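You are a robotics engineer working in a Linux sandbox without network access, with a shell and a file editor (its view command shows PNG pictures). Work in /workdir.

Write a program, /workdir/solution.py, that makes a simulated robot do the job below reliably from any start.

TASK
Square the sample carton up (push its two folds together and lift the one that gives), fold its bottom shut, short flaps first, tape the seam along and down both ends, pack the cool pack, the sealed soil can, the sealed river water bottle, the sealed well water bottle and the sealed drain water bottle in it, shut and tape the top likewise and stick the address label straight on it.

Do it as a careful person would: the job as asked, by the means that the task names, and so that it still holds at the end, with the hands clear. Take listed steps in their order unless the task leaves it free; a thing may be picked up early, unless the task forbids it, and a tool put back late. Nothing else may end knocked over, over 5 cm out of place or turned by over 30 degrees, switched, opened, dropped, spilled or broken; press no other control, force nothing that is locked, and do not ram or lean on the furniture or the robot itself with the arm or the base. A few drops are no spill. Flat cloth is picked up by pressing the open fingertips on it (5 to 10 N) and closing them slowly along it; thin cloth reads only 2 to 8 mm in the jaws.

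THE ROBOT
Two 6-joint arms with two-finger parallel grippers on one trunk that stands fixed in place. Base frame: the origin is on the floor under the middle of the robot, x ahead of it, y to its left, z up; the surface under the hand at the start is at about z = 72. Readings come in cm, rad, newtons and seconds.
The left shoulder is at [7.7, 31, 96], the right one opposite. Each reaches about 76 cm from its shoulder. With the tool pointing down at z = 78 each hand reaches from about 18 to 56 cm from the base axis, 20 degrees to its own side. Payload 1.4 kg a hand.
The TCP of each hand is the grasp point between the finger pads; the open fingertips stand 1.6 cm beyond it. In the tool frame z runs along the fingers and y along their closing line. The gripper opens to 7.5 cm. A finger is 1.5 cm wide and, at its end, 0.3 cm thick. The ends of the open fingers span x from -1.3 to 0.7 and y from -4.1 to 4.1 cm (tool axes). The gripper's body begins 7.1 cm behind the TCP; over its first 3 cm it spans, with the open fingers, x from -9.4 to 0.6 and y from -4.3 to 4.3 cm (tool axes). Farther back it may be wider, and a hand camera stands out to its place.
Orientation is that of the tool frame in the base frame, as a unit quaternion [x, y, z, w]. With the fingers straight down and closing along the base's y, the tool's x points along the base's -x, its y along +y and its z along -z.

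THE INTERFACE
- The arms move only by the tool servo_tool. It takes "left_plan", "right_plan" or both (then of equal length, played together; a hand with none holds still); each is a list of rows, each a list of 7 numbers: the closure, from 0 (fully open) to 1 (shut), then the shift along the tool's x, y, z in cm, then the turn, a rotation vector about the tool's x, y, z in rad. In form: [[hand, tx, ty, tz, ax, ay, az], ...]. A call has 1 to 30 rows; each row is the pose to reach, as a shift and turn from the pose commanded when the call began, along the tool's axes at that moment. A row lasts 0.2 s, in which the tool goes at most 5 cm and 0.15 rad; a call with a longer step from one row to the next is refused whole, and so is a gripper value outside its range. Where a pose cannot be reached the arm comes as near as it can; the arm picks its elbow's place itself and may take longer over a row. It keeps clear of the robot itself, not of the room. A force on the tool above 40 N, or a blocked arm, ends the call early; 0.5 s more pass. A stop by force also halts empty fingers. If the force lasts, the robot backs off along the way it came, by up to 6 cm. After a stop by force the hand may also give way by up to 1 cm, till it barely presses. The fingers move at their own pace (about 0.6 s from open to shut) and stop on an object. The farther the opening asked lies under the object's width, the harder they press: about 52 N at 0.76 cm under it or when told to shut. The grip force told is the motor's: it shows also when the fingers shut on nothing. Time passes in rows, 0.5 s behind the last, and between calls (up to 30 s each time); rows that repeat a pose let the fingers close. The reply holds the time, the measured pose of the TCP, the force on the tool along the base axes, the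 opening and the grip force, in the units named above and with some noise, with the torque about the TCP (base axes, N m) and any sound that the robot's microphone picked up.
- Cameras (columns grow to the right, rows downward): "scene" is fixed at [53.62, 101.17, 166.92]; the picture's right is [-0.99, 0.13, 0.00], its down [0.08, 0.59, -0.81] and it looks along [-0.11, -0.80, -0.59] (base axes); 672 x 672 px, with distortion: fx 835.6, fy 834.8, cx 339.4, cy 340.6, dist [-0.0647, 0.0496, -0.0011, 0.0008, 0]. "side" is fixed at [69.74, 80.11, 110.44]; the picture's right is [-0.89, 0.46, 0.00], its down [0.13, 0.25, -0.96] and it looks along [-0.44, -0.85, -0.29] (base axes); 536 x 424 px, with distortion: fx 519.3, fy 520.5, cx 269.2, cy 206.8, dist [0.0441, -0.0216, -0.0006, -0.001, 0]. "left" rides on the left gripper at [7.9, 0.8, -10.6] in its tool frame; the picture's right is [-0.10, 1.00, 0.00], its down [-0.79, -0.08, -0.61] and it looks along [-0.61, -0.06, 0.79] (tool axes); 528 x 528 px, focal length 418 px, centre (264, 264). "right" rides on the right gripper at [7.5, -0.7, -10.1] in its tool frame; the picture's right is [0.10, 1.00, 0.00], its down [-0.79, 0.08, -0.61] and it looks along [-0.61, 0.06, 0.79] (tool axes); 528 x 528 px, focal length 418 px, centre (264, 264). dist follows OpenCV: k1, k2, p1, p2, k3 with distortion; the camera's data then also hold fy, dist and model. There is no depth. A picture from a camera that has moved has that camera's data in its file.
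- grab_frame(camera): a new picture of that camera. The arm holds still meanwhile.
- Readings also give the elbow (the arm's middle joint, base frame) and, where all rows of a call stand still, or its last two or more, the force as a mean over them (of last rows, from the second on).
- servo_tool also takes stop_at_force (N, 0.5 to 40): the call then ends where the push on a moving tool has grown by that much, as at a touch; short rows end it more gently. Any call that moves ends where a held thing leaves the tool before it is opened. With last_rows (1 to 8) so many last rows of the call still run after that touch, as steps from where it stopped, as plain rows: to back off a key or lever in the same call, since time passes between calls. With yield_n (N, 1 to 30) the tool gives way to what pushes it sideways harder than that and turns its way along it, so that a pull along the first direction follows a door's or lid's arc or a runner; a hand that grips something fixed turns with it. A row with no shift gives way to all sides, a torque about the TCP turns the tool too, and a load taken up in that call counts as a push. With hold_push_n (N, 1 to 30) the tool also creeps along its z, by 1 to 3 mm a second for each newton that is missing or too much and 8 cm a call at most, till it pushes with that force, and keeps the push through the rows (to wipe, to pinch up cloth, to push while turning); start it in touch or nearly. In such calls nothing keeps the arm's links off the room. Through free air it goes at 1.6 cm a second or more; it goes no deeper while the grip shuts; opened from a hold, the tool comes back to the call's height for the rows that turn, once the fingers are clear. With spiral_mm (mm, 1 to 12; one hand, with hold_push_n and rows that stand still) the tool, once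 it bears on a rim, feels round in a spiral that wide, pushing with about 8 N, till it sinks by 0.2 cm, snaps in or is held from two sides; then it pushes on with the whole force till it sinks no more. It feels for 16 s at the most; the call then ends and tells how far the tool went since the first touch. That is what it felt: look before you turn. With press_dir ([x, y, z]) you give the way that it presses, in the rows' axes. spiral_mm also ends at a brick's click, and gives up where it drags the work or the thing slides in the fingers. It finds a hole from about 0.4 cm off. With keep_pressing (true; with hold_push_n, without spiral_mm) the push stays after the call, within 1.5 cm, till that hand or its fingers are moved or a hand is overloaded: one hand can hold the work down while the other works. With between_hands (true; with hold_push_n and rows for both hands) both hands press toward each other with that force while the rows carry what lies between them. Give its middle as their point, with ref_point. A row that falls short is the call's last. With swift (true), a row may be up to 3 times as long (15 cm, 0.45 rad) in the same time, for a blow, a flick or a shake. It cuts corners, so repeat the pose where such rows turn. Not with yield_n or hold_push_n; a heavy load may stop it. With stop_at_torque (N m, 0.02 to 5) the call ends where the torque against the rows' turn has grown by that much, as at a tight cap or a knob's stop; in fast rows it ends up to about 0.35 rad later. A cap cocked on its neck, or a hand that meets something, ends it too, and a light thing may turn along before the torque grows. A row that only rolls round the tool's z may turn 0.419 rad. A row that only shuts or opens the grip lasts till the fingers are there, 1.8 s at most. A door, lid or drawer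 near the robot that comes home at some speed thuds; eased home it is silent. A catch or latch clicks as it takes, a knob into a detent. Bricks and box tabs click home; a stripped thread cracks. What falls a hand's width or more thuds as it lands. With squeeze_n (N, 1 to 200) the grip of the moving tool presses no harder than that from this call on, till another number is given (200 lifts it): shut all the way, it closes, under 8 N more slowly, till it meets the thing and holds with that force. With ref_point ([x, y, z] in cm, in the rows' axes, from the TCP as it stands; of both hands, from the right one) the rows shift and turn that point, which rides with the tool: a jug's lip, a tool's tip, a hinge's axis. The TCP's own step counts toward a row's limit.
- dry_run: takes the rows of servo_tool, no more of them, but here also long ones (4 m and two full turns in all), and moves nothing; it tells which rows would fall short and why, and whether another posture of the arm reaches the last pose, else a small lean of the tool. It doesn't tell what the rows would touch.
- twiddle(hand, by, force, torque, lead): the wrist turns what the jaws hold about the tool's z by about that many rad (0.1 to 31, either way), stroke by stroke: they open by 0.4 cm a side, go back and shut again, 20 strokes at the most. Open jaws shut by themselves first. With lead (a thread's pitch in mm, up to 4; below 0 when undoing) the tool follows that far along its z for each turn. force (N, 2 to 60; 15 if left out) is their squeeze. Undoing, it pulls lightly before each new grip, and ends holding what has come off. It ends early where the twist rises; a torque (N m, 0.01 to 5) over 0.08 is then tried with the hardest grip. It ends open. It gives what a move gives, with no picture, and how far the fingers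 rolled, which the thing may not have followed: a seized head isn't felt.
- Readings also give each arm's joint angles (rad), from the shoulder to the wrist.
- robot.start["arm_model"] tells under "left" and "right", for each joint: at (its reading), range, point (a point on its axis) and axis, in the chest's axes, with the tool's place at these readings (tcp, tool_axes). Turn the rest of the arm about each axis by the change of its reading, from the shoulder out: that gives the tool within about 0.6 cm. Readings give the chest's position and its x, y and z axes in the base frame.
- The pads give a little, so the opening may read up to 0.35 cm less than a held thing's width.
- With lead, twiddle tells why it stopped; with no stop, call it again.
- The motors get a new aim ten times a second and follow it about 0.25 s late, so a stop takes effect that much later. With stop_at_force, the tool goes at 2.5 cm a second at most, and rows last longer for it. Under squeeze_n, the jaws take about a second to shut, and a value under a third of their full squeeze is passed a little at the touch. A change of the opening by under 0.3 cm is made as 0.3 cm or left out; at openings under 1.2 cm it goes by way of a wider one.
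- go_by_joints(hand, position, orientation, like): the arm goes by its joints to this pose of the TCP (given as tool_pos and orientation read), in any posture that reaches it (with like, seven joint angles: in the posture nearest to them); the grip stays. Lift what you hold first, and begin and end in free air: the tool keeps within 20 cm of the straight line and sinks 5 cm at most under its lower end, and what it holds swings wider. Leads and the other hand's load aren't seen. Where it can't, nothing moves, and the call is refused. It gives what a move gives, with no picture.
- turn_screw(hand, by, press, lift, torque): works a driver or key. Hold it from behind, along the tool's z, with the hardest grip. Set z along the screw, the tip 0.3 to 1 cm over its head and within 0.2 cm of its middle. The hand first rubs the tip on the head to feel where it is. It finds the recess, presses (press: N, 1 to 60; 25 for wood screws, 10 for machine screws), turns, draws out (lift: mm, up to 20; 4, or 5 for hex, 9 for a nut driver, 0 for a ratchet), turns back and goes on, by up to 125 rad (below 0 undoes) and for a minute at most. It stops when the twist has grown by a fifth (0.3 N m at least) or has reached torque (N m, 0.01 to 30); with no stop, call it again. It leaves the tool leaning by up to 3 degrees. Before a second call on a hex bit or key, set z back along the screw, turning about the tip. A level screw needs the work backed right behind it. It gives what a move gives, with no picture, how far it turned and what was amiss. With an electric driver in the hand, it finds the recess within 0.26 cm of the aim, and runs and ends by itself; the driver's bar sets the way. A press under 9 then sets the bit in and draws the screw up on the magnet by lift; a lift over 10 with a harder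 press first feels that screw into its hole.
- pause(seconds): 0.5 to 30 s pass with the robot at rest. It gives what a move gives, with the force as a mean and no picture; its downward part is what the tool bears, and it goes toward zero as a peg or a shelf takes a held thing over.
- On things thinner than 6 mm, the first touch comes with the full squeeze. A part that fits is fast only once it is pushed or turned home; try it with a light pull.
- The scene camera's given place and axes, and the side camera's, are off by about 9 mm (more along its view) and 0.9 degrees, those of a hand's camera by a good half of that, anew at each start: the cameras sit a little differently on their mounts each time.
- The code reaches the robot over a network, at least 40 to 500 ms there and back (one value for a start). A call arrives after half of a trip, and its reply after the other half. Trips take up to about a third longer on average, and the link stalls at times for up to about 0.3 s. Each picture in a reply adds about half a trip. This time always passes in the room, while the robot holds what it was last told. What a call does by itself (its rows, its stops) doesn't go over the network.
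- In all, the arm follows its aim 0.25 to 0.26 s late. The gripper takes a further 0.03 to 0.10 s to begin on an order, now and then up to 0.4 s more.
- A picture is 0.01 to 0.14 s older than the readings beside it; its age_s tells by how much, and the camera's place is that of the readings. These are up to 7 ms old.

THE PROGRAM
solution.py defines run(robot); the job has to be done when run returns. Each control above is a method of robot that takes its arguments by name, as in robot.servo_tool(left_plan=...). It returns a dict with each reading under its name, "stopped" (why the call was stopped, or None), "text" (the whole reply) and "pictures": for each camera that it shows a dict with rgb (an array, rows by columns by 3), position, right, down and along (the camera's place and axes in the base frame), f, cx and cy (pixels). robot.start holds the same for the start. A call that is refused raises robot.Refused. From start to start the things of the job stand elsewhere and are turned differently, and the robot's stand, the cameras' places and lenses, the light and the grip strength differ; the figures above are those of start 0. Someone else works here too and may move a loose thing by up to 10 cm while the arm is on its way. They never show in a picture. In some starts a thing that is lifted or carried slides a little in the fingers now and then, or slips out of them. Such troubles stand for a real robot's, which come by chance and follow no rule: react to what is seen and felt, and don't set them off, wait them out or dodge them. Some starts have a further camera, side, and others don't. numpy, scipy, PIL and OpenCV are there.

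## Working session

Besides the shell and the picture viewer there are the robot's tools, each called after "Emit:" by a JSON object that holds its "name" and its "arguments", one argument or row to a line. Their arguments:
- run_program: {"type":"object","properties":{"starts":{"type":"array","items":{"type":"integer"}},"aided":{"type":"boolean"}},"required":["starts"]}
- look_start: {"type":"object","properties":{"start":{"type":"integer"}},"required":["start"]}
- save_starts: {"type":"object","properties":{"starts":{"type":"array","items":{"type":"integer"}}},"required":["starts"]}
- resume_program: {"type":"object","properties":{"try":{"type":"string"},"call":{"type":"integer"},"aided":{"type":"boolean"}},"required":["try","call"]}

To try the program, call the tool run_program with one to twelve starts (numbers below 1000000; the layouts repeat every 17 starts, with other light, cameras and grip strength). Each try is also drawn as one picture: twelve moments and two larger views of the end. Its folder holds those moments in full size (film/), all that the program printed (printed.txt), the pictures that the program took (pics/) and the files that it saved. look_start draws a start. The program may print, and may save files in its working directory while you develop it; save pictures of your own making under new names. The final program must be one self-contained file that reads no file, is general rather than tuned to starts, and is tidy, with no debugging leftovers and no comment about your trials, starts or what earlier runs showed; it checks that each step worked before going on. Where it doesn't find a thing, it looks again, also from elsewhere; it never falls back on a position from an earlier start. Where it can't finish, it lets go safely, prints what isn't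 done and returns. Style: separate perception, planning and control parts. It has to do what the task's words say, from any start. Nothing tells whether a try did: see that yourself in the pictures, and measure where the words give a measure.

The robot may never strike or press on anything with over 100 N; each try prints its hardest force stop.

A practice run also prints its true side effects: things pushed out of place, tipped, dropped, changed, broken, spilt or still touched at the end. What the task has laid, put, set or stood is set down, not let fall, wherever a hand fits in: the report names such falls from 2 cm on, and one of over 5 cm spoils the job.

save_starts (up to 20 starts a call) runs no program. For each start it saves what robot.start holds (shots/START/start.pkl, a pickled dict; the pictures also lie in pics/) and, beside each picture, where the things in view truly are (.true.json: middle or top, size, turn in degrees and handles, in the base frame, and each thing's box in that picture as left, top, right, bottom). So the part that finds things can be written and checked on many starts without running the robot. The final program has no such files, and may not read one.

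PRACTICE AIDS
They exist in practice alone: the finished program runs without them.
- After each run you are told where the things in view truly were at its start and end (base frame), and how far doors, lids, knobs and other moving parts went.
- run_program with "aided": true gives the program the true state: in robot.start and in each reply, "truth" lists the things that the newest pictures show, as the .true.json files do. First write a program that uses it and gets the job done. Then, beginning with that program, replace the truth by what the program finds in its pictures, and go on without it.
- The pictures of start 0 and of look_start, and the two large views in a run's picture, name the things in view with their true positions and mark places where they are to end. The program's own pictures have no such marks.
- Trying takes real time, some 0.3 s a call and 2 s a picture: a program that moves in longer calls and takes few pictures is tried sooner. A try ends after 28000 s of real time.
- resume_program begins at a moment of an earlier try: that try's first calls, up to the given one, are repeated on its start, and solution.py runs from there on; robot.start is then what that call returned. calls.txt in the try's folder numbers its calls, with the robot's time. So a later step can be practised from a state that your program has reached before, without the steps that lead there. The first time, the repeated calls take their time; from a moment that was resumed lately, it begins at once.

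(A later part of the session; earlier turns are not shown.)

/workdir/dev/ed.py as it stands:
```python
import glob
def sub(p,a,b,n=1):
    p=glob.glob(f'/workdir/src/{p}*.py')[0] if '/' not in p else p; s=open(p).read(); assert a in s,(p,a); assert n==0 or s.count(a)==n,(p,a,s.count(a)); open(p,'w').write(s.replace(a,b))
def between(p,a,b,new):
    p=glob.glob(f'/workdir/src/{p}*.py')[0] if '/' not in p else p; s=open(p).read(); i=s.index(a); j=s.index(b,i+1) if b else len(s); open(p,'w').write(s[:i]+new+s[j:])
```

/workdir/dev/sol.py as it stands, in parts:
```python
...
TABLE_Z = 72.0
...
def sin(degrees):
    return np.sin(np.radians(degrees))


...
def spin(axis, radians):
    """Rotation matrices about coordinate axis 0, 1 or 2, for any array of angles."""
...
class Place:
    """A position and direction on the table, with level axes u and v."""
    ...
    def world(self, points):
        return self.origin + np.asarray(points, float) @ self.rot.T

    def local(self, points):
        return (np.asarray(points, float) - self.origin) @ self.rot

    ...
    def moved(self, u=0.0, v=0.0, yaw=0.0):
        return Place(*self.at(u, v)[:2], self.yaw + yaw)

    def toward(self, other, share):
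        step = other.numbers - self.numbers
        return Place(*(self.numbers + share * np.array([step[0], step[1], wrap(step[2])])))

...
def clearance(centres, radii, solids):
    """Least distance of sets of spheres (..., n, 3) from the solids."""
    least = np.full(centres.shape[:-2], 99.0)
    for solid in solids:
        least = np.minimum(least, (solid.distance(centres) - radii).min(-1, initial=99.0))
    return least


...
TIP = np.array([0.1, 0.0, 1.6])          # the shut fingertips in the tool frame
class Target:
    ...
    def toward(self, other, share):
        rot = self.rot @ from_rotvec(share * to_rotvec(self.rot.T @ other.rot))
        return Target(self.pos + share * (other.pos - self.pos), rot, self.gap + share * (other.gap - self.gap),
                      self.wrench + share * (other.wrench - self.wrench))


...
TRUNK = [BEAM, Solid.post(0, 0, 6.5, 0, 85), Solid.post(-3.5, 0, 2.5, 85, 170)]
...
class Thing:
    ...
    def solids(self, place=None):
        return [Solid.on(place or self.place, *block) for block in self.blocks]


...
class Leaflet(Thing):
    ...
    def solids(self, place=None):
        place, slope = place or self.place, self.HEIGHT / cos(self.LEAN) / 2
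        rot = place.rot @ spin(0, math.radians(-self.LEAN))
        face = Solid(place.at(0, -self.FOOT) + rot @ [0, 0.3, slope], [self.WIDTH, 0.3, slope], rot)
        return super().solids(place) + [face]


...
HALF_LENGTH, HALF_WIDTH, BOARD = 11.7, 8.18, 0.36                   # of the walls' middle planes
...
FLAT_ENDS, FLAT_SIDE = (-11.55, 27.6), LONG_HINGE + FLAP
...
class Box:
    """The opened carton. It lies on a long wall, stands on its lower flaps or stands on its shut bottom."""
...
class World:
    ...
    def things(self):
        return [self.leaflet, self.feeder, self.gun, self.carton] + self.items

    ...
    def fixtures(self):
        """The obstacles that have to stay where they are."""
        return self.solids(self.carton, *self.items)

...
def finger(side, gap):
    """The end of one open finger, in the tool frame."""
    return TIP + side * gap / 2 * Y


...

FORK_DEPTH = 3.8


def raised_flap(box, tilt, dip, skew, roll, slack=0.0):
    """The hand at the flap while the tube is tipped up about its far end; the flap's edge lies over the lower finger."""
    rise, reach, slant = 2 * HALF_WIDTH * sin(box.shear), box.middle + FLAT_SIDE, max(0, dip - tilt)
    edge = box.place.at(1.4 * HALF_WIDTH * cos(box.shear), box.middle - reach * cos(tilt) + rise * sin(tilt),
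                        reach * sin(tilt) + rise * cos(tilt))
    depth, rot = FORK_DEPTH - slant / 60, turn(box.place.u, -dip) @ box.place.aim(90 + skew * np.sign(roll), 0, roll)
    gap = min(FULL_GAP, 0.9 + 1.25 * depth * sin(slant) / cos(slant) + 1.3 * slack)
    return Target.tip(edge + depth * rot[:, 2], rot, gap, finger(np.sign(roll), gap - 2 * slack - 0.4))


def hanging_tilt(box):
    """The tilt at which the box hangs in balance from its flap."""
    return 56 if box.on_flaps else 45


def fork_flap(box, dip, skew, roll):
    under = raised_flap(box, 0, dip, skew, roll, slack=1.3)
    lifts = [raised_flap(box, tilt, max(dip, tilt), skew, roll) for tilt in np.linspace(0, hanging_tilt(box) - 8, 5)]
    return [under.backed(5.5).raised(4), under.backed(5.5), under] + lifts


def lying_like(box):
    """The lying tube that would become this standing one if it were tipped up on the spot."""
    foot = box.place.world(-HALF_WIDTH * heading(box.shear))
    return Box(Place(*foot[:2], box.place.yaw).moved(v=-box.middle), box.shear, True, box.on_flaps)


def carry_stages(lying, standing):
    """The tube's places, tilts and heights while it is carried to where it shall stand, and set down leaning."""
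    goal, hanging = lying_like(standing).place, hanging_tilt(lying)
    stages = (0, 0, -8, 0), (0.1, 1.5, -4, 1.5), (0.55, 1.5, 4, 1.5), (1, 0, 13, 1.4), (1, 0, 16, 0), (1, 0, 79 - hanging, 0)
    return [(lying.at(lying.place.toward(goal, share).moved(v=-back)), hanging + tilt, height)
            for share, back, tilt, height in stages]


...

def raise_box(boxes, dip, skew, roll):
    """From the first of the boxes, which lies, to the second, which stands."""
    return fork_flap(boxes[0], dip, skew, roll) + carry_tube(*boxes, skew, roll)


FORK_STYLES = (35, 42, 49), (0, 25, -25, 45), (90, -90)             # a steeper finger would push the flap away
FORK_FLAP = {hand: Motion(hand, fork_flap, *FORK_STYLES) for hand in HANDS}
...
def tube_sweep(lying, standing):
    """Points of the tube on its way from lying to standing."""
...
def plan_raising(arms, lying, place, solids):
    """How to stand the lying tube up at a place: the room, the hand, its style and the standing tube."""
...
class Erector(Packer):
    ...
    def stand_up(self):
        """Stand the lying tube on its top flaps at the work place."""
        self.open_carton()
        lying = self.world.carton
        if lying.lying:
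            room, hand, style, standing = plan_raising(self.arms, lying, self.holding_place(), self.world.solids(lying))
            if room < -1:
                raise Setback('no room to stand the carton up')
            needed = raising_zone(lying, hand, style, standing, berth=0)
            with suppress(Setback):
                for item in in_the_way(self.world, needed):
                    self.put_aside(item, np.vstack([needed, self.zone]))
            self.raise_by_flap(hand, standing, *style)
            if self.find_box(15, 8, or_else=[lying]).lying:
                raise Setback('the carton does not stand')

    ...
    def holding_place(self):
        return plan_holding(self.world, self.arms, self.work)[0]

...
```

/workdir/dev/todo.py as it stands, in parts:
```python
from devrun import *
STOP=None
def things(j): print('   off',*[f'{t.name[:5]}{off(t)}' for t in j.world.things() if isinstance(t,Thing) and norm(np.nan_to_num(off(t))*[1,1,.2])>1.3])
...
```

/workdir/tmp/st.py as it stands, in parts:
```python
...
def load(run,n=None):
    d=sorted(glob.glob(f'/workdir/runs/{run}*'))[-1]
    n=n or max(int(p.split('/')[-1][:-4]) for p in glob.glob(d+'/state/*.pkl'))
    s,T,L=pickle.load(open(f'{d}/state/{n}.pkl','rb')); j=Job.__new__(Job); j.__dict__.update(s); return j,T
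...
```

View /workdir/tmp/z.png

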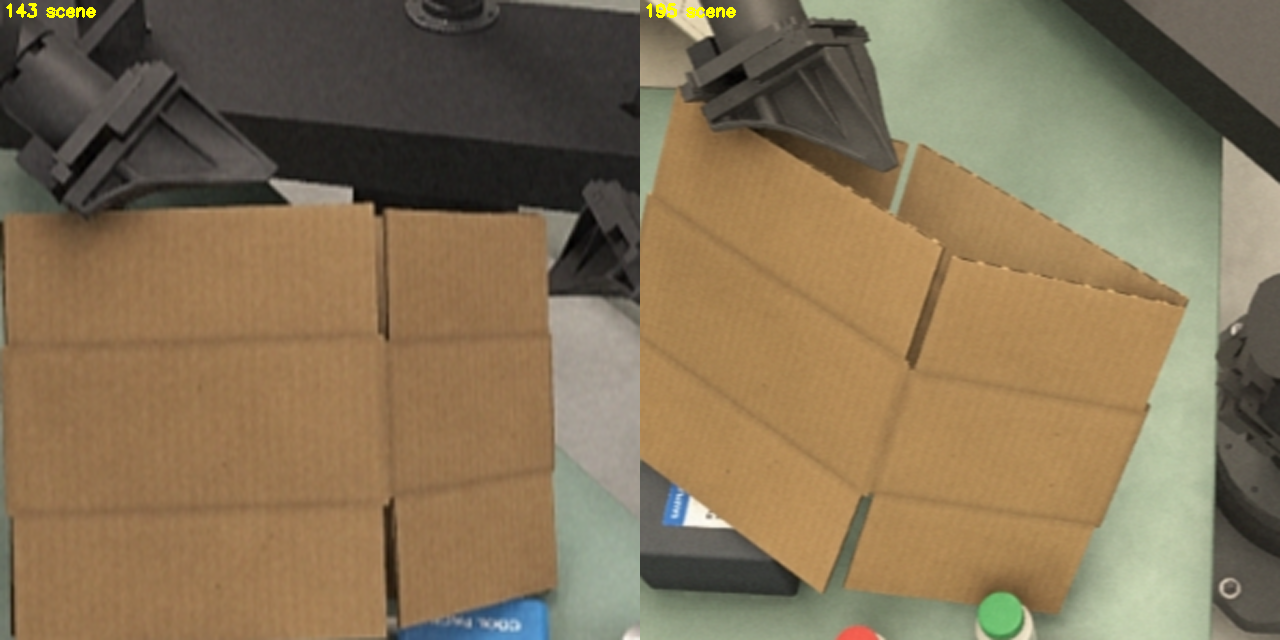

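```bash
cd /workdir/tmp; cat st.py | head -20; cat > fk.py <<'EOF'
from st import *
import sol
from sol import *
for s,n in ((41,106),(42,135),(48,None),(51,None),(37,None),(43,None),(36,None),(38,None),(56,151)):
    run=f'132_start{s}'
    if n is None: n=int([l.split()[2] for l in open(f'/workdir/runs/{run}/log.txt') if l.startswith('== ') and ' 3 square' in l][0])
    j,T=load(run,n); lying=j.world.carton
    room,hand,style,standing=plan_raising(j.arms,lying,j.holding_place(),j.world.solids(lying))
    t=raised_flap(lying,0,*style); rel=lambda p:lying.place.local(t.pos+t.rot@p)-[0,-FLAT_SIDE,0]
    print(s,round(room,1),hand,style,'tip',rel(np.array([0,0,1.6])),'corner',rel(np.array([-9.4,0,-7.1])),'sweep',round(clearance(tube_sweep(lying,standing),0.0,j.world.solids(lying)),1))
EOF
python3 fk.py; sed -n 7,50p ../src/f_motions.py
```

```text
import sys,pickle,glob,time; sys.path.insert(0,'/workdir/dev')
import sol
from sol import *
from plan import why
np.set_printoptions(precision=1,suppress=True,linewidth=220)
def load(run,n=None):
    d=sorted(glob.glob(f'/workdir/runs/{run}*'))[-1]
    n=n or max(int(p.split('/')[-1][:-4]) for p in glob.glob(d+'/state/*.pkl'))
    s,T,L=pickle.load(open(f'{d}/state/{n}.pkl','rb')); j=Job.__new__(Job); j.__dict__.update(s); return j,T
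import json
def picture(j,path,posture=None):
    d=json.load(open(path[:-4]+'.json')); d['rgb']=cv2.imread(path)[...,::-1]; name=path[:-4].split('_')[-1]
    class R:
        Refused=Exception
        def grab_frame(s,camera): return {'pictures':{camera:d},'text':''}
    j.hands.robot=R(); return j.eyes.take(name)
41 1.0 right (35, 45, 90) tip [5.2 1.  9.8] corner [18.   1.4  9.5] sweep 0.0
42 0.8 right (35, 45, 90) tip [5.5 1.  9.4] corner [18.3  1.4  9.1] sweep 0.0
48 1.0 right (42, 25, -90) tip [8.9 0.8 8.7] corner [-3.3 -2.1 11.4] sweep 0.0
51 1.7 right (35, 45, 90) tip [ 4.6  1.  10.4] corner [17.4  1.4 10.2] sweep 0.7
37 2.9 right (49, -25, -90) tip [ 2.8 -0.1 11.7] corner [-2.1 -7.8 20.6] sweep 1.9
43 3 right (35, 0, -90) tip [7.3 1.7 9.3] corner [-2.1 -5.4 14.3] sweep 2.0
36 2.4 right (42, 25, -90) tip [9.3 0.8 8.2] corner [-2.9 -2.1 10.9] sweep 1.4
38 2.1 right (35, 0, -90) tip [7.6 1.7 8.9] corner [-1.8 -5.4 13.9] sweep 1.2
56 1.0 right (49, 45, 90) tip [ 5.6 -0.4  9. ] corner [18.4 -0.1  8.6] sweep -0.0
class Motion:
    """A step of one hand. way(subject, *style) gives its targets; the styles come best first.

    An awkward style counts as having little room, so it is used only where no other will do.
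    """

    def __init__(self, hand, way, *choices, awkward=lambda *style: False):
        self.hand, self.way, self.styles = hand, way, list(itertools.product(*choices))
        self.most_room = np.array([0.8 if awkward(*style) else 9.0 for style in self.styles])

    def rate(self, arm, subject, solids, frames=(HOME,), work=(), **conditions):
        """For each frame by which the subject may be moved: the best style and the room along its way."""
        ways = [self.way(subject, *style) for style in self.styles]
        pos, rot, gap = (np.array([[getattr(target, part) for target in way] for way in ways])
                         for part in ('pos', 'rot', 'gap'))
        rooms = np.tile(1.5 + room_at_work(pos, rot, gap, work).min(-1) if work else self.most_room, (len(frames), 1))
        fit = rooms[0] > min(1.5, rooms.max() - 0.5) if work else rooms[0] > 0
        origins = np.array([frame.origin for frame in frames])[:, None, None]
        axes = np.array([frame.rot for frame in frames])[:, None, None]
        for batch in np.array_split(np.arange(len(frames)), min(len(frames), 1 + len(frames) * pos.size // 30000)):
            poses = origins[batch] + apply(axes[batch], pos[fit] - HOME.origin), axes[batch] @ rot[fit]
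            cells = np.ix_(batch, fit)
            rooms[cells] = np.minimum(rooms[cells], ease(arm, *poses, gap[fit], solids, **conditions).min(-1))
        best = (np.minimum(rooms, 3) - 0.4 * np.linspace(0, 1, len(ways)) - 99 * ~fit).argmax(-1)
        return [self.styles[index] for index in best], rooms[np.arange(len(frames)), best]

    def sweep(self, subject, style):
        """The spheres of the hand along its way."""
        centres = np.vstack([hand_spheres(target.pos, target.rot, target.gap) for target in self.way(subject, *style)])
        return np.c_[centres, np.resize(HAND[:, 3], len(centres))]


def swept_by(arm, way, held=NO_SPHERES):
    """Centres and radii of the spheres that cover an arm and its load along a way."""
    pos, rot, gap = (np.array([getattr(target, part) for target in way]) for part in ('pos', 'rot', 'gap'))
    load = pos[:, None] + held[:, :3] @ np.swapaxes(rot, -1, -2)
    centres = np.concatenate([arm.spheres(arm.solve(pos, rot)[0], gap), load], 1)
    return centres.reshape(-1, 3), np.tile(np.r_[WIDE_RADII, held[:, 3]], len(way))


def finger(side, gap):
    """The end of one open finger, in the tool frame."""
    return TIP + side * gap / 2 * Y
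```

```bash
cd /workdir/tmp; cat > fk2.py <<'EOF'
from st import *
lying=Box(Place(0,0,0),50,True)
print('rise',2*HALF_WIDTH*sin(50),TIP)
for style in ((35,0,-90),(35,0,90),(42,25,-90),(35,45,90),(49,45,90),(49,0,90)):
  for slack in (1.3,0):
    t=raised_flap(lying,0,*style,slack=slack); rel=lambda p:lying.place.local(t.pos+t.rot@p)-[0,-FLAT_SIDE,0]
    print(style,slack,round(t.gap,1),'+',rel(finger(1,t.gap)),'-',rel(finger(-1,t.gap)))
EOF
python3 fk2.py; grep -n "def tip" -A8 ../src/*.py | cut -d- -f3- | head -20
```

```text
rise 12.53248708942648 [0.1 0.  1.6]
(35, 0, -90) 1.3 5.4 + [7.4 0.4 7.5] - [ 7.4  3.5 11.9]
(35, 0, -90) 0 3.7 + [7.4 0.6 7.8] - [ 7.4  2.7 10.9]
(35, 0, 90) 1.3 5.4 + [ 7.4  3.5 11.9] - [7.4 0.4 7.5]
(35, 0, 90) 0 3.7 + [ 7.4  2.7 10.9] - [7.4 0.6 7.8]
(42, 25, -90) 1.3 6.1 + [ 8.7 -1.   7.2] - [ 8.7  3.1 11.8]
(42, 25, -90) 0 4.4 + [ 8.7 -0.7  7.5] - [ 8.7  2.2 10.8]
(35, 45, 90) 1.3 5.4 + [ 5.1  2.7 12.5] - [ 5.1 -0.4  8. ]
(35, 45, 90) 0 3.7 + [ 5.1  2.  11.4] - [ 5.1 -0.2  8.3]
(49, 45, 90) 1.3 6.9 + [ 5.3  2.5 11.9] - [ 5.3 -2.7  7.4]
(49, 45, 90) 0 5.2 + [ 5.3  1.5 11.1] - [ 5.3 -2.4  7.7]
(49, 0, 90) 1.3 6.9 + [ 7.4  3.1 11.3] - [ 7.4 -2.1  6.8]
(49, 0, 90) 0 5.2 + [ 7.4  2.1 10.4] - [ 7.4 -1.8  7. ]
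../src/a_geometry.py:184:    def tip(cls, point, rot, gap=None, offset=TIP):
        """The pose that brings a point of the tool, by default the fingertips, to `point`."""
        return cls(np.asarray(point, float) - rot @ offset, rot, gap)

    def point(self, offset=TIP):
        return self.pos + self.rot @ offset

    def shifted(self, shift):
        return Target(self.pos + shift, self.rot, self.gap, self.wrench)
```

```bash
cd /workdir; for d in $(ls -d runs/*/ | awk 'NR%12==1'); do f=$d/sol_copy.py; [ -f $f ] && echo "$d $(grep -A8 '^def raised_flap' $f | grep -i 'finger(\|depth, rot\|rot =' | tr -s ' ' | cut -c1-250)"; done | tail -14; grep -n "^def aim" -A10 src/a_geometry.py
```

```text
runs/080_start0/  rot = turn(box.place.u, -dip) @ box.place.aim(90 + skew, 0, roll)
 return Target.tip(point, rot, gap, finger(-np.sign(roll), gap))
runs/092_start0/  rot = turn(box.place.u, -dip) @ box.place.aim(90 + skew, 0, roll)
 return Target.tip(point, rot, gap, finger(-np.sign(roll), gap))
runs/104_start0/  rot = turn(box.place.u, -dip) @ box.place.aim(90 + skew, 0, roll)
 return Target.tip(point, rot, gap, finger(-np.sign(roll), gap))
runs/110_start2/  rot = turn(box.place.u, -dip) @ box.place.aim(90 + skew, 0, roll)
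 return Target.tip(point, rot, gap, finger(-np.sign(roll), gap))
runs/122_start4/  rot = turn(box.place.u, -dip) @ box.place.aim(90 + skew, 0, roll)
 return Target.tip(point, rot, gap, finger(-np.sign(roll), gap))
runs/126_start34/  depth, rot = FORK_DEPTH - slant / 60, turn(box.place.u, -dip) @ box.place.aim(90 + skew, 0, roll)
 return Target.tip(edge + depth * rot[:, 2], rot, gap, finger(np.sign(roll), gap - 2 * slack - 0.4))
runs/132_start41/  depth, rot = FORK_DEPTH - slant / 60, turn(box.place.u, -dip) @ box.place.aim(90 + skew * np.sign(roll), 0, roll)
 return Target.tip(edge + depth * rot[:, 2], rot, gap, finger(np.sign(roll), gap - 2 * slack - 0.4))
90:def aim(head, dip, roll=0):
91-    """Tool orientation: fingers point to `head`, `dip` below level; unrolled, they close level."""
92-    return spin(2, np.radians(head)) @ spin(1, np.radians(90 + np.asarray(dip))) @ spin(2, np.radians(roll))
93-
94-
95-def grid(*axes):
96-    return np.array(list(itertools.product(*axes)), float)
97-
98-
99-class Place:
100-    """A position and direction on the table, with level axes u and v."""
```

```bash
cd /workdir; for r in 122 123 124 125 126; do d=$(ls -d runs/${r}_*|head -1); echo "== $d"; python3 - $d <<'EOF'
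import sys
s=open(sys.argv[1]+'/sol_copy.py').read()
i=s.index('def raised_flap('); j=s.index('\n\n\n',i); t=s[i:j]
if sys.argv[1].startswith(('runs/122','runs/126')):
    i=s.index('def fork_flap('); j=s.index('\n\n\n',i); print(t,'\n',s[i:j])
else: print(t.split('\n')[-1])
EOF
done
```

```text
== runs/122_start4
def raised_flap(box, tilt, dip, skew, roll):
    """The hand at the flap while the tube is tipped up about its far end."""
    rise, reach = 2 * HALF_WIDTH * sin(box.shear), box.middle + FLAT_SIDE - FORK_DEPTH
    point = box.place.at(1.4 * HALF_WIDTH * cos(box.shear), box.middle - reach * cos(tilt) + rise * sin(tilt),
                         reach * sin(tilt) + rise * cos(tilt))
    gap = 0.9 + 1.15 * FORK_DEPTH * sin(max(0, dip - tilt))
    rot = turn(box.place.u, -dip) @ box.place.aim(90 + skew, 0, roll)
    return Target.tip(point, rot, gap, finger(-np.sign(roll), gap)) 
 def fork_flap(box, dip, skew, roll):
    hooked = raised_flap(box, 0, dip, skew, roll)
    under = hooked.opened(hooked.gap + 2.2).shifted(-0.5 * Z)
    outside = under.shifted(-(FORK_DEPTH + 2) * box.place.v)
    return [outside.raised(7), outside, under] + [raised_flap(box, tilt, max(dip, tilt), skew, roll)
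                                                  for tilt in np.linspace(0, hanging_tilt(box) - 8, 5)]
== runs/123_start17
    return Target.tip(edge + depth * rot[:, 2], rot, gap, finger(np.sign(roll), gap - 2 * slack - 0.4))
== runs/124_start17
    return Target.tip(edge + depth * rot[:, 2], rot, gap, finger(np.sign(roll), gap - 2 * slack - 0.4))
== runs/125_start18
    return Target.tip(edge + depth * rot[:, 2], rot, gap, finger(np.sign(roll), gap - 2 * slack - 0.4))
== runs/126_start24
def raised_flap(box, tilt, dip, skew, roll, slack=0.0):
    """The hand at the flap while the tube is tipped up about its far end; the flap's edge lies over the lower finger."""
    rise, reach, slant = 2 * HALF_WIDTH * sin(box.shear), box.middle + FLAT_SIDE, max(0, dip - tilt)
    edge = box.place.at(1.4 * HALF_WIDTH * cos(box.shear), box.middle - reach * cos(tilt) + rise * sin(tilt),
                        reach * sin(tilt) + rise * cos(tilt))
    depth, rot = FORK_DEPTH - slant / 60, turn(box.place.u, -dip) @ box.place.aim(90 + skew, 0, roll)
    gap = min(FULL_GAP, 0.9 + 1.25 * depth * sin(slant) / cos(slant) + 1.3 * slack)
    return Target.tip(edge + depth * rot[:, 2], rot, gap, finger(np.sign(roll), gap - 2 * slack - 0.4)) 
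 def fork_flap(box, dip, skew, roll):
    under = raised_flap(box, 0, dip, skew, roll, slack=1.3)
    lifts = [raised_flap(box, tilt, max(dip, tilt), skew, roll) for tilt in np.linspace(0, hanging_tilt(box) - 8, 5)]
    return [under.backed(5.5).raised(4), under.backed(5.5), under] + lifts
```

```bash
cd /workdir/dev; python3 - <<'EOF'
from ed import *
sub('f_',"finger(np.sign(roll), gap - 2 * slack - 0.4))","finger(-np.sign(roll), gap - 2 * slack - 0.4))")
sub('f_',"FORK_STYLES = (35, 42, 49), (0, 25, -25, 45), (90, -90)             # a steeper finger would push the flap away",
 "FORK_STYLES = (35, 42, 49, 55), (0, -20, 24, -34), (90, -90)        # more skew would run the gripper into the flap")
EOF
./build; cd ../tmp; python3 fk.py; python3 fk2.py | head -4
```

```text
41 1.0 left (55, -34, 90) tip [ 9.1  3.7 12.2] corner [12.  -3.5 22.4] sweep 0.0
42 1.0 right (55, 24, 90) tip [ 6.7  3.8 11.5] corner [18.8  1.5 14.9] sweep 0.0
48 1.0 right (49, 0, -90) tip [ 7.6  3.8 11.4] corner [-1.8 -1.9 18. ] sweep 0.0
51 1.7 right (49, 0, 90) tip [ 6.9  3.8 12.5] corner [16.3 -1.9 19. ] sweep 0.7
37 2.9 right (35, -20, -90) tip [ 2.9  3.4 14.9] corner [-2.9 -5.9 21.4] sweep 1.9
43 3 right (35, 0, -90) tip [ 7.3  3.6 12. ] corner [-2.1 -3.5 17. ] sweep 2.0
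36 2.4 right (42, 0, -90) tip [ 8.   3.6 11. ] corner [-1.4 -2.8 16.9] sweep 1.4
38 2.2 right (35, 0, -90) tip [ 7.6  3.6 11.6] corner [-1.8 -3.5 16.6] sweep 1.2
56 1.0 right (49, 24, 90) tip [ 6.5  3.6 11.7] corner [18.6  0.9 14.8] sweep -0.0
rise 12.53248708942648 [0.1 0.  1.6]
(35, 0, -90) 1.3 5.4 + [7.4 1.8 9.5] - [ 7.4  4.9 13.9]
(35, 0, -90) 0 3.7 + [ 7.4  2.5 10.5] - [ 7.4  4.7 13.6]
(35, 0, 90) 1.3 5.4 + [ 7.4  4.9 13.9] - [7.4 1.8 9.5]
```

```bash
cd /workdir; cat src/g_layout.py | sed -n 1,175p
```

```text
# ---- where to work

DRIFT = -2.0                             # how far squaring up pushes the carton along its length
BERTH = 2.0                              # the further room that the moving carton gets from the items


def as_spheres(points, radius=0.0):
    return np.c_[points, np.full(len(points), radius)]


def room_for(spheres, solids):
    return float(clearance(spheres[:, :3], spheres[:, 3], solids))


def in_the_way(world, zone):
    return [item for item in world.items if room_for(zone, item.solids()) < 1.1]


def all_but_flap(box, side):
    return [panel for index, panel in enumerate(box.panels()) if index != 2 * SIDES.index(side) + 1]


def box_steps(box):
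    """The motions at a standing box, each with what it has to keep clear of."""
    steps = [(motion, {}) for motion in (SKI_ON, *ROLL_LONG.values(), *SHUT_LONG.values())]
    steps += [(TAPE_SEAM, {'held': HELD_GUN.spheres})]
    for hand in HANDS:
        steps += [(FOLD_SHORT[hand], {'work': all_but_flap(box, END[hand])}), (BACK_WALL[hand], {'work': box.panels()})]
    return steps


def plan_holding(world, arms, work):
    """Where both hands can hold the tube square, near the work place, and how much room they have there."""
    box, fixtures, floor = Box(HOME, 90), world.fixtures(), patch((-12, 12), (-8.4, 8.4), 3.0, 2.6)
    swings = grid((0, -8, -16, -24, -32), (0, -3))
    places = [work.moved(shift - HALF_LENGTH, yaw=swing).moved(HALF_LENGTH) for swing, shift in swings]
    rooms = np.min([motion.rate(arms[motion.hand], box, fixtures, places)[1]
                    for motion in (*HOLD_SQUARE.values(), FOLD_SHORT[LEFT])]
                   + [[min(world.table.inset(place.world(floor)).min() + 1, clearance(place.world(floor), 0.0, fixtures))
                       for place in places]], 0)
    best = (np.minimum(rooms, 2.5) + swings @ [0.03, 0.08]).argmax()
    return places[best], rooms[best]


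def plan_work(world, arms):
    """Places for folding and taping, best first, each with its merit and the spheres it needs free."""
    fixtures = world.fixtures()
    foot, floor = patch((-12, 12), (-8.4, 8.4), 3.0, 2.6), patch((-12.5, 12.5), (-12.5, 9), 3.0, 2.6)
    places = [Place(*numbers) for numbers in grid(np.arange(38, 55, 2), np.arange(-28, 5, 2), (-38, -45, -52, -60))]
    places = [place for place in places if world.table.inset(place.world(floor)).min() > 0
              and clearance(place.world(floor), 0.0, fixtures) > 1.5
              and clearance(place.world(foot), 0.0, world.gun.solids(world.gun_home)) > -0.8]
    box, rooms = Box(HOME, 90), np.full(len(places), 3.0)
    turning = [(motion, {'work': swing_of(box)}) for motion in TURN_OVER.values()]
    for subject, steps in ((box.upright(), [(REACH_IN, {})] + box_steps(box.upright())), (box, box_steps(box) + turning),
                           ((after_swing(HOME), box.upright()), [(RAISE_BOX[RIGHT], {})])):
        for motion, conditions in steps:
            if places:
                rooms = np.minimum(rooms, motion.rate(arms[motion.hand], subject, fixtures, places, **conditions)[1])
                places, rooms = [place for place, room in zip(places, rooms) if room > -1], rooms[rooms > -1]
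    plans = []
    for place, room in zip(places, rooms):
        for taped in (box.at(place), box.at(place).upright()):
            room = min(room, PIN_DOWN.rate(arms[LEFT], taped, fixtures, other=taping_spheres(arms[RIGHT], taped))[1][0])
        holding, room_there = plan_holding(world, arms, place)
        room = min(room, room_there)
        zone = np.vstack([as_spheres(place.world(floor), BERTH), as_spheres(holding.world(foot), BERTH), TURN_OVER[LEFT].sweep(box.at(place), (0, 22, 0)),
                          TURN_OVER[RIGHT].sweep(box.at(place), (50, 45, 30))])
        plans.append((min(room, 2) + 0.2 * room - 0.4 * len(in_the_way(world, zone)), place, zone))
    return sorted(plans, key=lambda plan: -plan[0])


def slide_path(world, goal):
    """Places for the flat carton on its way to a goal, or None."""
    start, outline = world.carton.place.moved(8), border((-19.6, 19.6), (-FLAT_SIDE, FLAT_SIDE), 0.6)
    end, best = goal.moved(8), (0.1, None)
    for early, bulge in itertools.product((1, 2, 0.5), (ZERO, 5 * start.v, -5 * start.v, -5 * start.u)):
        middles = [Place(*(start.toward(end, share).origin + 4 * share * (1 - share) * bulge)[:2],
                         start.toward(end, share ** early).yaw) for share in np.linspace(0, 1, 9)]
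        rooms = clearance(np.array([middle.world(outline) for middle in middles]), 0.0, world.fixtures() + TRUNK)
        room = min(1.5, (rooms + np.linspace(1, 0, 9) ** 4)[1:].min())
        if room > best[0] + 0.2 and world.table.inset(np.array([middle.origin for middle in middles])).min() > 5:
            best = room, [middle.moved(-8) for middle in middles]
    return best[1]


def plan_slide(world, arms, places, solids):
    """The ways of two fingertips, far apart, that press on the flat carton and lead it through these places."""
    spots = grid(np.arange(-9, 27, 7), (-10.5, 0, 10.5), [1.0])
    tips, styles = np.stack([place.world(spots) for place in places], 1), grid((0, 30, -30), (70, 55), (0, 60, -60))
    spot, rooms, rots, spheres = np.arange(len(spots)).repeat(3), {}, {}, {}
    for hand, arm in arms.items():
        head, dip, roll = styles.T[:, None, :, None]
        rot = aim(bearing(tips - arm.base)[:, None] + head, dip, roll)
        room = ease(arm, (tips[:, None] - rot @ TIP)[:, :, ::2], rot[:, :, ::2], 0, solids).min(-1)
        merit = np.minimum(room, 3) - np.linspace(0, 0.3, len(styles))
        style = (merit.reshape(len(spots), 3, -1).argmax(-1) + np.arange(3) * len(styles) // 3).ravel()
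        rots[hand], rooms[hand] = rot[spot, style], np.minimum(room[spot, style], world.table.inset(tips).min(1)[spot])
        spheres[hand] = arm.spheres(arm.solve(tips[spot] - rots[hand] @ TIP, rots[hand])[0][:, ::4])
    room, span = np.minimum(rooms[LEFT][:, None], rooms[RIGHT]), norm(spots[spot][:, None] - spots[spot])
    left, right = np.nonzero((room > 0.3) & (span > 12))
    room = np.minimum(room[left, right], separation(spheres[LEFT][left], WIDE_RADII, spheres[RIGHT][right], WIDE_RADII).min(-1) - 2)
    if not np.any(room > 0.3):
        return None
    best = np.where(room > 0.3, np.minimum(room, 2.5) + np.minimum(span[left, right], 26) / 6, 0).argmax()
    return {hand: [Target.tip(tip, rot, 0) for tip, rot in zip(tips[spot[index]], rots[hand][index])]
            for hand, index in ((LEFT, left[best]), (RIGHT, right[best]))}


def tube_sweep(lying, standing):
    """Points of the tube on its way from lying to standing."""
    corners = lying.place.local(np.vstack(lying.pieces())) - FLAT_SIDE * Y
    corners = np.vstack([corners, (corners[:, None] + corners[::5]).reshape(-1, 3)[::7] / 2])
    stages = [(lying, 0, 0), (lying, 24, 0)] + carry_stages(lying, standing)
    return np.vstack([box.place.world(corners @ spin(0, math.radians(tilt)) + FLAT_SIDE * Y)
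                      for box, tilt, _ in stages + [(stages[-1][0], 90, 0)]])


def plan_raising(arms, lying, place, solids):
    """How to stand the lying tube up at a place: the room, the hand, its style and the standing tube."""
    best = (-np.inf,)
    for twist in (0, -15, 12, -30):
        standing = Box(place.moved(yaw=twist), lying.shear)
        room = min(3, clearance(tube_sweep(lying, standing), 0.0, solids + TRUNK) + 1,
                   *(Motion(hand, lambda box: [pinch_end(box, hand).opened(5).backed(off) for off in (0, PINCH_HOVER)])
                     .rate(arms[hand], standing, solids)[1][0] for hand in HANDS))
        for hand in HANDS:
            (style,), (ease_of_arm,) = RAISE_BOX[hand].rate(arms[hand], (lying, standing), solids)
            if min(room, ease_of_arm) > best[0] + 0.2:
                best = min(room, ease_of_arm), hand, style, standing
    return best


def raising_zone(lying, hand, style, standing, berth=BERTH):
    return np.vstack([as_spheres(tube_sweep(lying, standing), berth), FORK_FLAP[hand].sweep(lying, style)])


def plan_squaring(world, arms, work, zone):
    """The place for squaring the carton up, with its merit and all spheres that have to be free."""
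    fixtures, sheet = world.fixtures(), patch(FLAT_ENDS, (-FLAT_SIDE, FLAT_SIDE), 0.6, 3.0)
    tips = np.array([[FLAT_ENDS[0] - 3, 0, 0], [FLAT_ENDS[1] + 3, 0, 0], [0, FLAT_SIDE, 0]])
    places = [world.carton.place] + [Place(*numbers).moved(-8) for numbers in grid(
        np.arange(28, 54, 1.5), np.arange(-32, 16, 2), np.arange(-135, -44, 6))]
    places = [place for place in places if world.table.inset(place.world(tips)).min() > 2
              and world.table.inset(place.world(sheet)).min() > -6 and place.world(sheet)[:, 0].min() > 16.7
              and clearance(place.world(sheet), 0.0, fixtures) > 1]
    if not places:
        return None
    ratings = [motion.rate(arms[motion.hand], HOME, fixtures, places) for motion in (STOP_FOLD, LIFT_FOLD)]
    rooms = np.minimum(np.minimum(ratings[0][1], ratings[1][1]), np.maximum(
        *(FORK_FLAP[hand].rate(arms[hand], Box(HOME.moved(DRIFT), TUBE_SHEAR, True), fixtures, places)[1] for hand in HANDS)))

    def merit(place, room, spheres):
        return (min(room, 2) + 0.2 * min(room, 3) - 0.4 * len(in_the_way(world, spheres))
                - place.distance(work) / 60 + 0.4 * (place is world.carton.place))

    plans = []
    for index in np.flatnonzero(rooms > -0.6):
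        place = places[index]
        spheres = np.vstack([zone, as_spheres(place.moved(DRIFT).world(sheet), BERTH), STOP_FOLD.sweep(place, ratings[0][0][index]),
                             LIFT_FOLD.sweep(place, ratings[1][0][index])])
        plans.append((merit(place, rooms[index], spheres), place, rooms[index], spheres))
    best, (holding, _) = None, plan_holding(world, arms, work)
    for bound, place, room, spheres in sorted(plans, key=lambda plan: -plan[0])[:40]:
        if best and best[0] >= bound:
            break
        lying = Box(place.moved(DRIFT), TUBE_SHEAR, True)
        raising, hand, style, standing = plan_raising(arms, lying, holding, fixtures)
        path = slide_path(world, place) if raising > -0.6 else None
        if path and plan_slide(world, arms, path[:5], fixtures) and plan_slide(world, arms, path[4:], fixtures):
            spheres = np.vstack([spheres, raising_zone(lying, hand, style, standing),
                                 *(as_spheres(stop.world(sheet), BERTH / 2) for stop in path[1:])])
            if not best or merit(place, min(room, raising), spheres) > best[0]:
                best = merit(place, min(room, raising), spheres), place, spheres
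    return best
```

```bash
cd /workdir; grep -n "^class Solid" -A42 src/a_geometry.py | cut -d- -f2- | grep -v '^$'; sed -n 175,203p src/g_layout.py; grep -n "^class World" -A40 src/e_planning.py | cut -d- -f2- | grep -v '^$'
```

```text
135:class Solid:
    """A block, whose upright edges may be rounded by `radius`; an obstacle for the arms."""
    def __init__(self, centre, half, rot=np.eye(3), radius=0.0):
        self.centre, self.half = np.array(centre, float), np.array(half, float)
        self.rot, self.radius = rot, radius
    @classmethod
    def on(cls, place, us, vs, heights, radius=0.0):
        """The block that spans these ranges in a place's axes."""
        spans = np.array([us, vs, heights], float)
        return cls(place.world(spans.mean(1)), np.ptp(spans, axis=1) / 2, place.rot, radius)
    @classmethod
    def post(cls, x, y, radius, bottom, top):
        return cls([x, y, (bottom + top) / 2], [0, 0, (top - bottom) / 2], radius=radius)
    def distance(self, points):
        d = np.abs((points - self.centre) @ self.rot) - self.half
        a, b, up = d[..., 0], d[..., 1], d[..., 2]
        out = np.hypot(np.maximum(a, 0), np.maximum(b, 0)) + np.minimum(np.maximum(a, b), 0) - self.radius
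        return np.hypot(np.maximum(out, 0), np.maximum(up, 0)) + np.minimum(np.maximum(out, up), 0)
def clearance(centres, radii, solids):
    """Least distance of sets of spheres (..., n, 3) from the solids."""
    least = np.full(centres.shape[:-2], 99.0)
    for solid in solids:
        least = np.minimum(least, (solid.distance(centres) - radii).min(-1, initial=99.0))
    return least
def separation(centres, radii, other_centres, other_radii):
    """Least distance between two sets of spheres."""
    squares = ((centres ** 2).sum(-1)[..., :, None] + (other_centres ** 2).sum(-1)[..., None, :]
               - 2 * centres @ np.swapaxes(other_centres, -1, -2))
    return (np.sqrt(np.maximum(squares, 0)) - radii[:, None] - other_radii).min((-1, -2))
TIP = np.array([0.1, 0.0, 1.6])          # the shut fingertips in the tool frame
class Target:
    return best


def plan_layout(world, arms):
    """Where to square up, where to work, and the spheres that the items have to be clear of."""
    tried, best = [], None
    for merit, work, zone in plan_work(world, arms):
        if len(tried) < (2 if best else 6) and all(work.distance(other) > 4 for other in tried):
            tried.append(work)
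            squaring = plan_squaring(world, arms, work, zone)
            if squaring and (not best or merit + squaring[0] > best[0]):
                best = merit + squaring[0], squaring[1], work, squaring[2]
    if not best:
        raise Setback('no room to work in')
    return best[1:]




def plan_labelling(world, arms):
    """The dip at the feeder and the hold on the label that leave the most room, there and at the box."""
    box, feeder = world.carton, world.feeder

    def way(_, dip, hold):
        return peel_label(feeder.place, dip, *hold) + lay_label(box, *hold)

    motion = Motion(LEFT, way, (28, 20, 36), LABEL_HOLDS)
    (style,), (room,) = motion.rate(arms[LEFT], None, world.solids(box, feeder), work=box.solids() + feeder.solids())
    return style, room
12:class World:
    """Everything on the table, as last seen."""
    def __init__(self):
        self.table = self.gun_home = None
        self.label_waiting = True
        self.leaflet, self.feeder, self.gun, self.flat = Leaflet(), make_feeder(), make_gun(), make_flat_carton()
        self.carton = self.flat                 # a Box, once it is open
        self.bottles = [make_bottle(f'{water} water bottle', colour)
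                        for water, colour in (('river', BLUE), ('well', GREEN), ('drain', RED))]
        self.items, self.packed = [make_cool_pack(), make_can()] + self.bottles, []
    def things(self):
        return [self.leaflet, self.feeder, self.gun, self.carton] + self.items
    def loose(self):
        """The things that somebody might move, and that are still needed."""
        return [self.gun] + [self.feeder] * self.label_waiting + self.items
    def fixtures(self):
        """The obstacles that have to stay where they are."""
        return self.solids(self.carton, *self.items)
    def solids(self, *without):
        """All obstacles but these things. Until the leaflet is found, all space at its height is one."""
        if self.leaflet.place is None:
            return [Solid([60, 0, TABLE_Z], [200, 200, Leaflet.HEIGHT + 1])]
        return self.table.surroundings() + [solid for thing in self.things() if thing.place is not None
                                            and thing not in without for solid in thing.solids()]
def room_left(arm, q, gap, solids, other=None, held=(), work=()):
    """How much room (cm) an arm has in these postures; only the fingertips may touch the table.
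    `other` holds the other arm's spheres, `held` those of a load in the tool frame; `work` is a bar to the arm alone.
    """
    spheres = arm.spheres(q, gap)
    room = [trunk_clearance(spheres) - 1.5, clearance(spheres, RADII, solids),
            clearance(spheres[..., len(HAND):, :], RADII[len(HAND):], work) + 2,
            ((spheres[..., PAST_TIP, 2] - RADII[PAST_TIP] - TABLE_Z) / TAPER).min(-1)]
    if other is not None:
```

```bash
cd /workdir/tmp; cat > fk.py <<'EOF'
from st import *
for s,n in ((41,106),(42,135),(48,None),(51,None),(37,None),(43,None),(36,None),(38,None),(56,151)):
    run=f'132_start{s}'
    if n is None: n=int([l.split()[2] for l in open(f'/workdir/runs/{run}/log.txt') if l.startswith('== ') and ' 3 square' in l][0])
    j,T=load(run,n); lying=j.world.carton; w=j.world
    room,hand,style,standing=plan_raising(j.arms,lying,j.holding_place(),j.world.solids(lying))
    P=tube_sweep(lying,standing); Q=P.copy(); Q[:,2]=np.maximum(Q[:,2],TABLE_Z+2.5)
    print(s,round(room,1),hand,style,'drift',j.flat_place.local(lying.place.origin)[:2],round(lying.place.yaw-j.flat_place.yaw),round(lying.shear),[(t.name[:5],round(float(clearance(Q,0.0,t.solids())),1)) for t in w.things() if t is not lying and clearance(Q,0.0,t.solids())<2.5],round(float(clearance(Q,0.0,TRUNK)),1))
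EOF
python3 fk.py; grep -n "raise_by_flap\|  T \[\|address\|off" ../runs/132_start48/log.txt | head -24 | cut -c1-150
```

```text
41 1.0 left (55, -34, 90) drift [0.6 0.8] 0 50 [('leafl', 0.0)] 5.0
42 1.0 right (55, 24, 90) drift [-2.1 -0.7] -3 47 [('addre', 0.0)] 6.3
48 1.0 right (49, 0, -90) drift [-1.7  1. ] 0 48 [('leafl', 0.0), ('addre', 0.6)] 8.5
51 1.7 right (49, 0, 90) drift [-0.9  1.1] -3 53 [('addre', 0.7)] 8.1
37 2.9 right (35, -20, -90) drift [-1.1  0.3] 2 69 [('addre', 1.9)] 2.2
43 3 right (35, 0, -90) drift [-1.3  1.3] 0 50 [('leafl', 2.0)] 8.7
36 2.4 right (42, 0, -90) drift [-1.   0.7] 0 45 [('addre', 1.4)] 8.6
38 2.2 right (35, 0, -90) drift [-2.   0.3] 1 48 [('addre', 1.2)] 8.7
56 1.0 right (49, 24, 90) drift [-1.4  1.9] -3 48 [('addre', -0.0)] 6.9
25:   off cool [-1.3  0.3 -0.4]
40:   off cool [-1.3  0.3 -0.4]
43:   T [40.2, -4.4, 72.2] yaw -128 tilt 0 | Bw=178 Lw=2
45:   T [40.2, -4.4, 72.2] yaw -128 tilt 0 | Rw=2
49:   T [44.0, -10.1, 72.2] yaw -111 tilt 0 |
63:   T [44.2, -9.8, 72.2] yaw -111 tilt 0 |
65:   T [44.4, -9.4, 72.2] yaw -111 tilt 0 |
68:   T [44.6, -9.1, 72.2] yaw -111 tilt 0 |
71:   T [44.8, -8.8, 72.9] yaw -111 tilt 3 |
73:   T [45.8, -6.8, 73.7] yaw -115 tilt 8 | Bw=165 Lw=15 Rw=15
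75:   T [44.7, -11.2, 72.8] yaw -111 tilt 3 | Bw=59 Lw=121 Rw=121
77:   T [45.4, -9.4, 72.2] yaw -111 tilt 0 | Bw=132 Lw=48 Rw=48
81:   off cool [-1.3  0.3 -0.4]
85:#103 raise_by_flap:2751 R 44,-19,95 e-0.4,0.0,0.8 a2 g1.1 
86:   T [49.0, -12.5, 78.9] yaw -96 tilt 31 | Bw=126 Lw=54 Rw=54
87:#104 raise_by_flap:2751 R 47,-20,97 e-0.5,0.1,1.4 a3 g0.8 STOP stopped in row 5 (right hand): the held thing left the tool; the commanded pose is n
88:   T [50.1, -12.1, 81.1] yaw -95 tilt 40 | Bb=2 Bw=128 Lw=52 Rw=52
92:   T [50.0, -12.3, 80.6] yaw -93 tilt 38 |
95:   T [45.3, -15.6, 72.2] yaw -84 tilt 0 | Bw=138 Rw=42
98:   T [45.3, -15.6, 72.2] yaw -84 tilt 0 | Lw=42
103:#120 raise_by_flap:2751 R 47,-21,95 e-0.0,-0.1,0.9 a1 g0.9 
104:   T [49.1, -14.4, 77.9] yaw -70 tilt 28 | Bb=4 Bw=131 Lw=49 Rw=49
105:#121 raise_by_flap:2751 R 50,-21,97 e-0.0,-0.1,1.1 a2 g0.9 
106:   T [49.9, -14.2, 79.3] yaw -70 tilt 36 | Bw=134 Lw=46 Rw=46
```

```bash
cd /workdir/tmp; cat >> fk.py <<'EOF'
    n=len(Q)//9; print('     ',[round(float(clearance(Q[i*n:(i+1)*n],0.0,w.fixtures())),1) for i in range(9)], 'to goal',lying.place.local(lying_like(standing).place.origin)[:2],round(standing.place.yaw-lying.place.yaw))
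EOF
python3 fk.py | grep goal
```

```text
      [8.0, 5.1, 0.0, 2.6, 11.0, 5.8, 6.2, 6.6, 6.7] to goal [  2.1 -26.6] -7
      [3.4, 3.2, 0.7, 0.0, 7.5, 8.4, 8.2, 7.8, 7.9] to goal [  1.9 -20. ] -20
      [4.0, 3.7, 0.0, 0.7, 6.0, 10.8, 10.4, 9.7, 9.6] to goal [  9.2 -25.6] 19
      [3.5, 3.4, 1.4, 0.7, 7.6, 10.3, 10.1, 9.7, 9.7] to goal [ -0.7 -22. ] -20
      [3.4, 3.3, 2.7, 1.9, 2.3, 7.3, 6.8, 5.5, 5.2] to goal [ 30.2 -21.9] 8
      [7.3, 7.2, 2.0, 4.9, 4.9, 4.8, 4.7, 4.6, 4.5] to goal [ 17.6 -26.4] 21
      [2.8, 2.7, 1.4, 3.4, 10.1, 13.0, 12.8, 12.5, 12.5] to goal [  7.7 -27. ] 21
      [3.9, 3.7, 1.2, 3.0, 11.3, 8.5, 8.3, 8.0, 8.1] to goal [ 17.7 -25. ] 18
      [0.3, 0.1, -0.0, 0.1, 6.5, 5.6, 5.4, 5.2, 5.2] to goal [  7.  -27.6] -14
```

```bash
cd /workdir/dev; python3 - <<'EOF'
from ed import *
sub('f_',"FORK_DEPTH = 3.8","FORK_DEPTH = 3.8\nPINCH_TILT = 37                          # the fingers shut on the flap when they have tipped the tube up so far")
sub('f_',"lifts = [raised_flap(box, tilt, max(dip, tilt), skew, roll) for tilt in np.linspace(0, hanging_tilt(box) - 8, 5)]",
 "lifts = [raised_flap(box, tilt, slope, skew, roll) for tilt, slope in np.linspace((0, dip), (PINCH_TILT,) * 2, 5)]")
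between('f_',"    stages = (0, 0, -8, 0)","def raise_box",'''    stages = ((0, 0, PINCH_TILT, 0), (0.04, 3, (PINCH_TILT + hanging) / 2, 0.6), (0.16, 2.5, hanging - 3, 1.5),
              (0.55, 1.5, hanging + 4, 1.5), (1, 0, hanging + 13, 1.4), (1, 0, hanging + 16, 0), (1, 0, 79, 0))
    return [(lying.at(lying.place.toward(goal, share).moved(v=-back)), tilt, height) for share, back, tilt, height in stages]


''')
sub('g_layout',"DRIFT = -2.0                             # how far squaring up pushes the carton along its length","DRIFT = -1.5, 0.9                        # how far squaring up pushes the carton, along u and v")
sub('g_layout',"moved(DRIFT)","moved(*DRIFT)",3)
between('g_layout',"    return np.vstack([box.place.world(corners @ spin(0, math.radians(tilt))","def plan_raising",'''    points = np.vstack([box.place.world(corners @ spin(0, math.radians(tilt)) + FLAT_SIDE * Y) + height * Z
                        for box, tilt, height in stages + [(stages[-1][0], 90, 0)]])
    return np.maximum(points, [-np.inf, -np.inf, TABLE_Z + 2])


''')
sub('l_',"standing, berth=0)","standing, berth=1)")
sub('./todo.py',"STOP=None","STOP=5")
EOF
./build; grep -n "DRIFT" ../src/*.py | cut -c1-140; cd ../tmp; sed -i 's/n=len(Q)\/\/9/n=len(Q)\/\/10/; s/range(9)/range(10)/' fk.py; python3 fk.py
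```

```text
../src/g_layout.py:3:DRIFT = -1.5, 0.9                        # how far squaring up pushes the carton, along u and v
../src/g_layout.py:152:        *(FORK_FLAP[hand].rate(arms[hand], Box(HOME.moved(*DRIFT), TUBE_SHEAR, True), fixtures, places)[1] for hand i
../src/g_layout.py:161:        spheres = np.vstack([zone, as_spheres(place.moved(*DRIFT).world(sheet), BERTH), STOP_FOLD.sweep(place, rating
../src/g_layout.py:168:        lying = Box(place.moved(*DRIFT), TUBE_SHEAR, True)Traceback (most recent call last):
  File "/workdir/tmp/fk.py", line 6, in <module>
    room,hand,style,standing=plan_raising(j.arms,lying,j.holding_place(),j.world.solids(lying))
                             ~~~~~~~~~~~~^^^^^^^^^^^^^^^^^^^^^^^^^^^^^^^^^^^^^^^^^^^^^^^^^^^^^^
  File "/workdir/dev/sol.py", line 2045, in plan_raising
    (style,), (ease_of_arm,) = RAISE_BOX[hand].rate(arms[hand], (lying, standing), solids)
                               ~~~~~~~~~~~~~~~~~~~~^^^^^^^^^^^^^^^^^^^^^^^^^^^^^^^^^^^^^^^
  File "/workdir/dev/sol.py", line 1483, in rate
    ways = [self.way(subject, *style) for style in self.styles]
            ~~~~~~~~^^^^^^^^^^^^^^^^^
  File "/workdir/dev/sol.py", line 1586, in raise_box
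    return fork_flap(boxes[0], dip, skew, roll) + carry_tube(*boxes, skew, roll)
                                                  ^^^^^^^^^^
NameError: name 'carry_tube' is not defined. Did you mean: 'carry_stages'?
```

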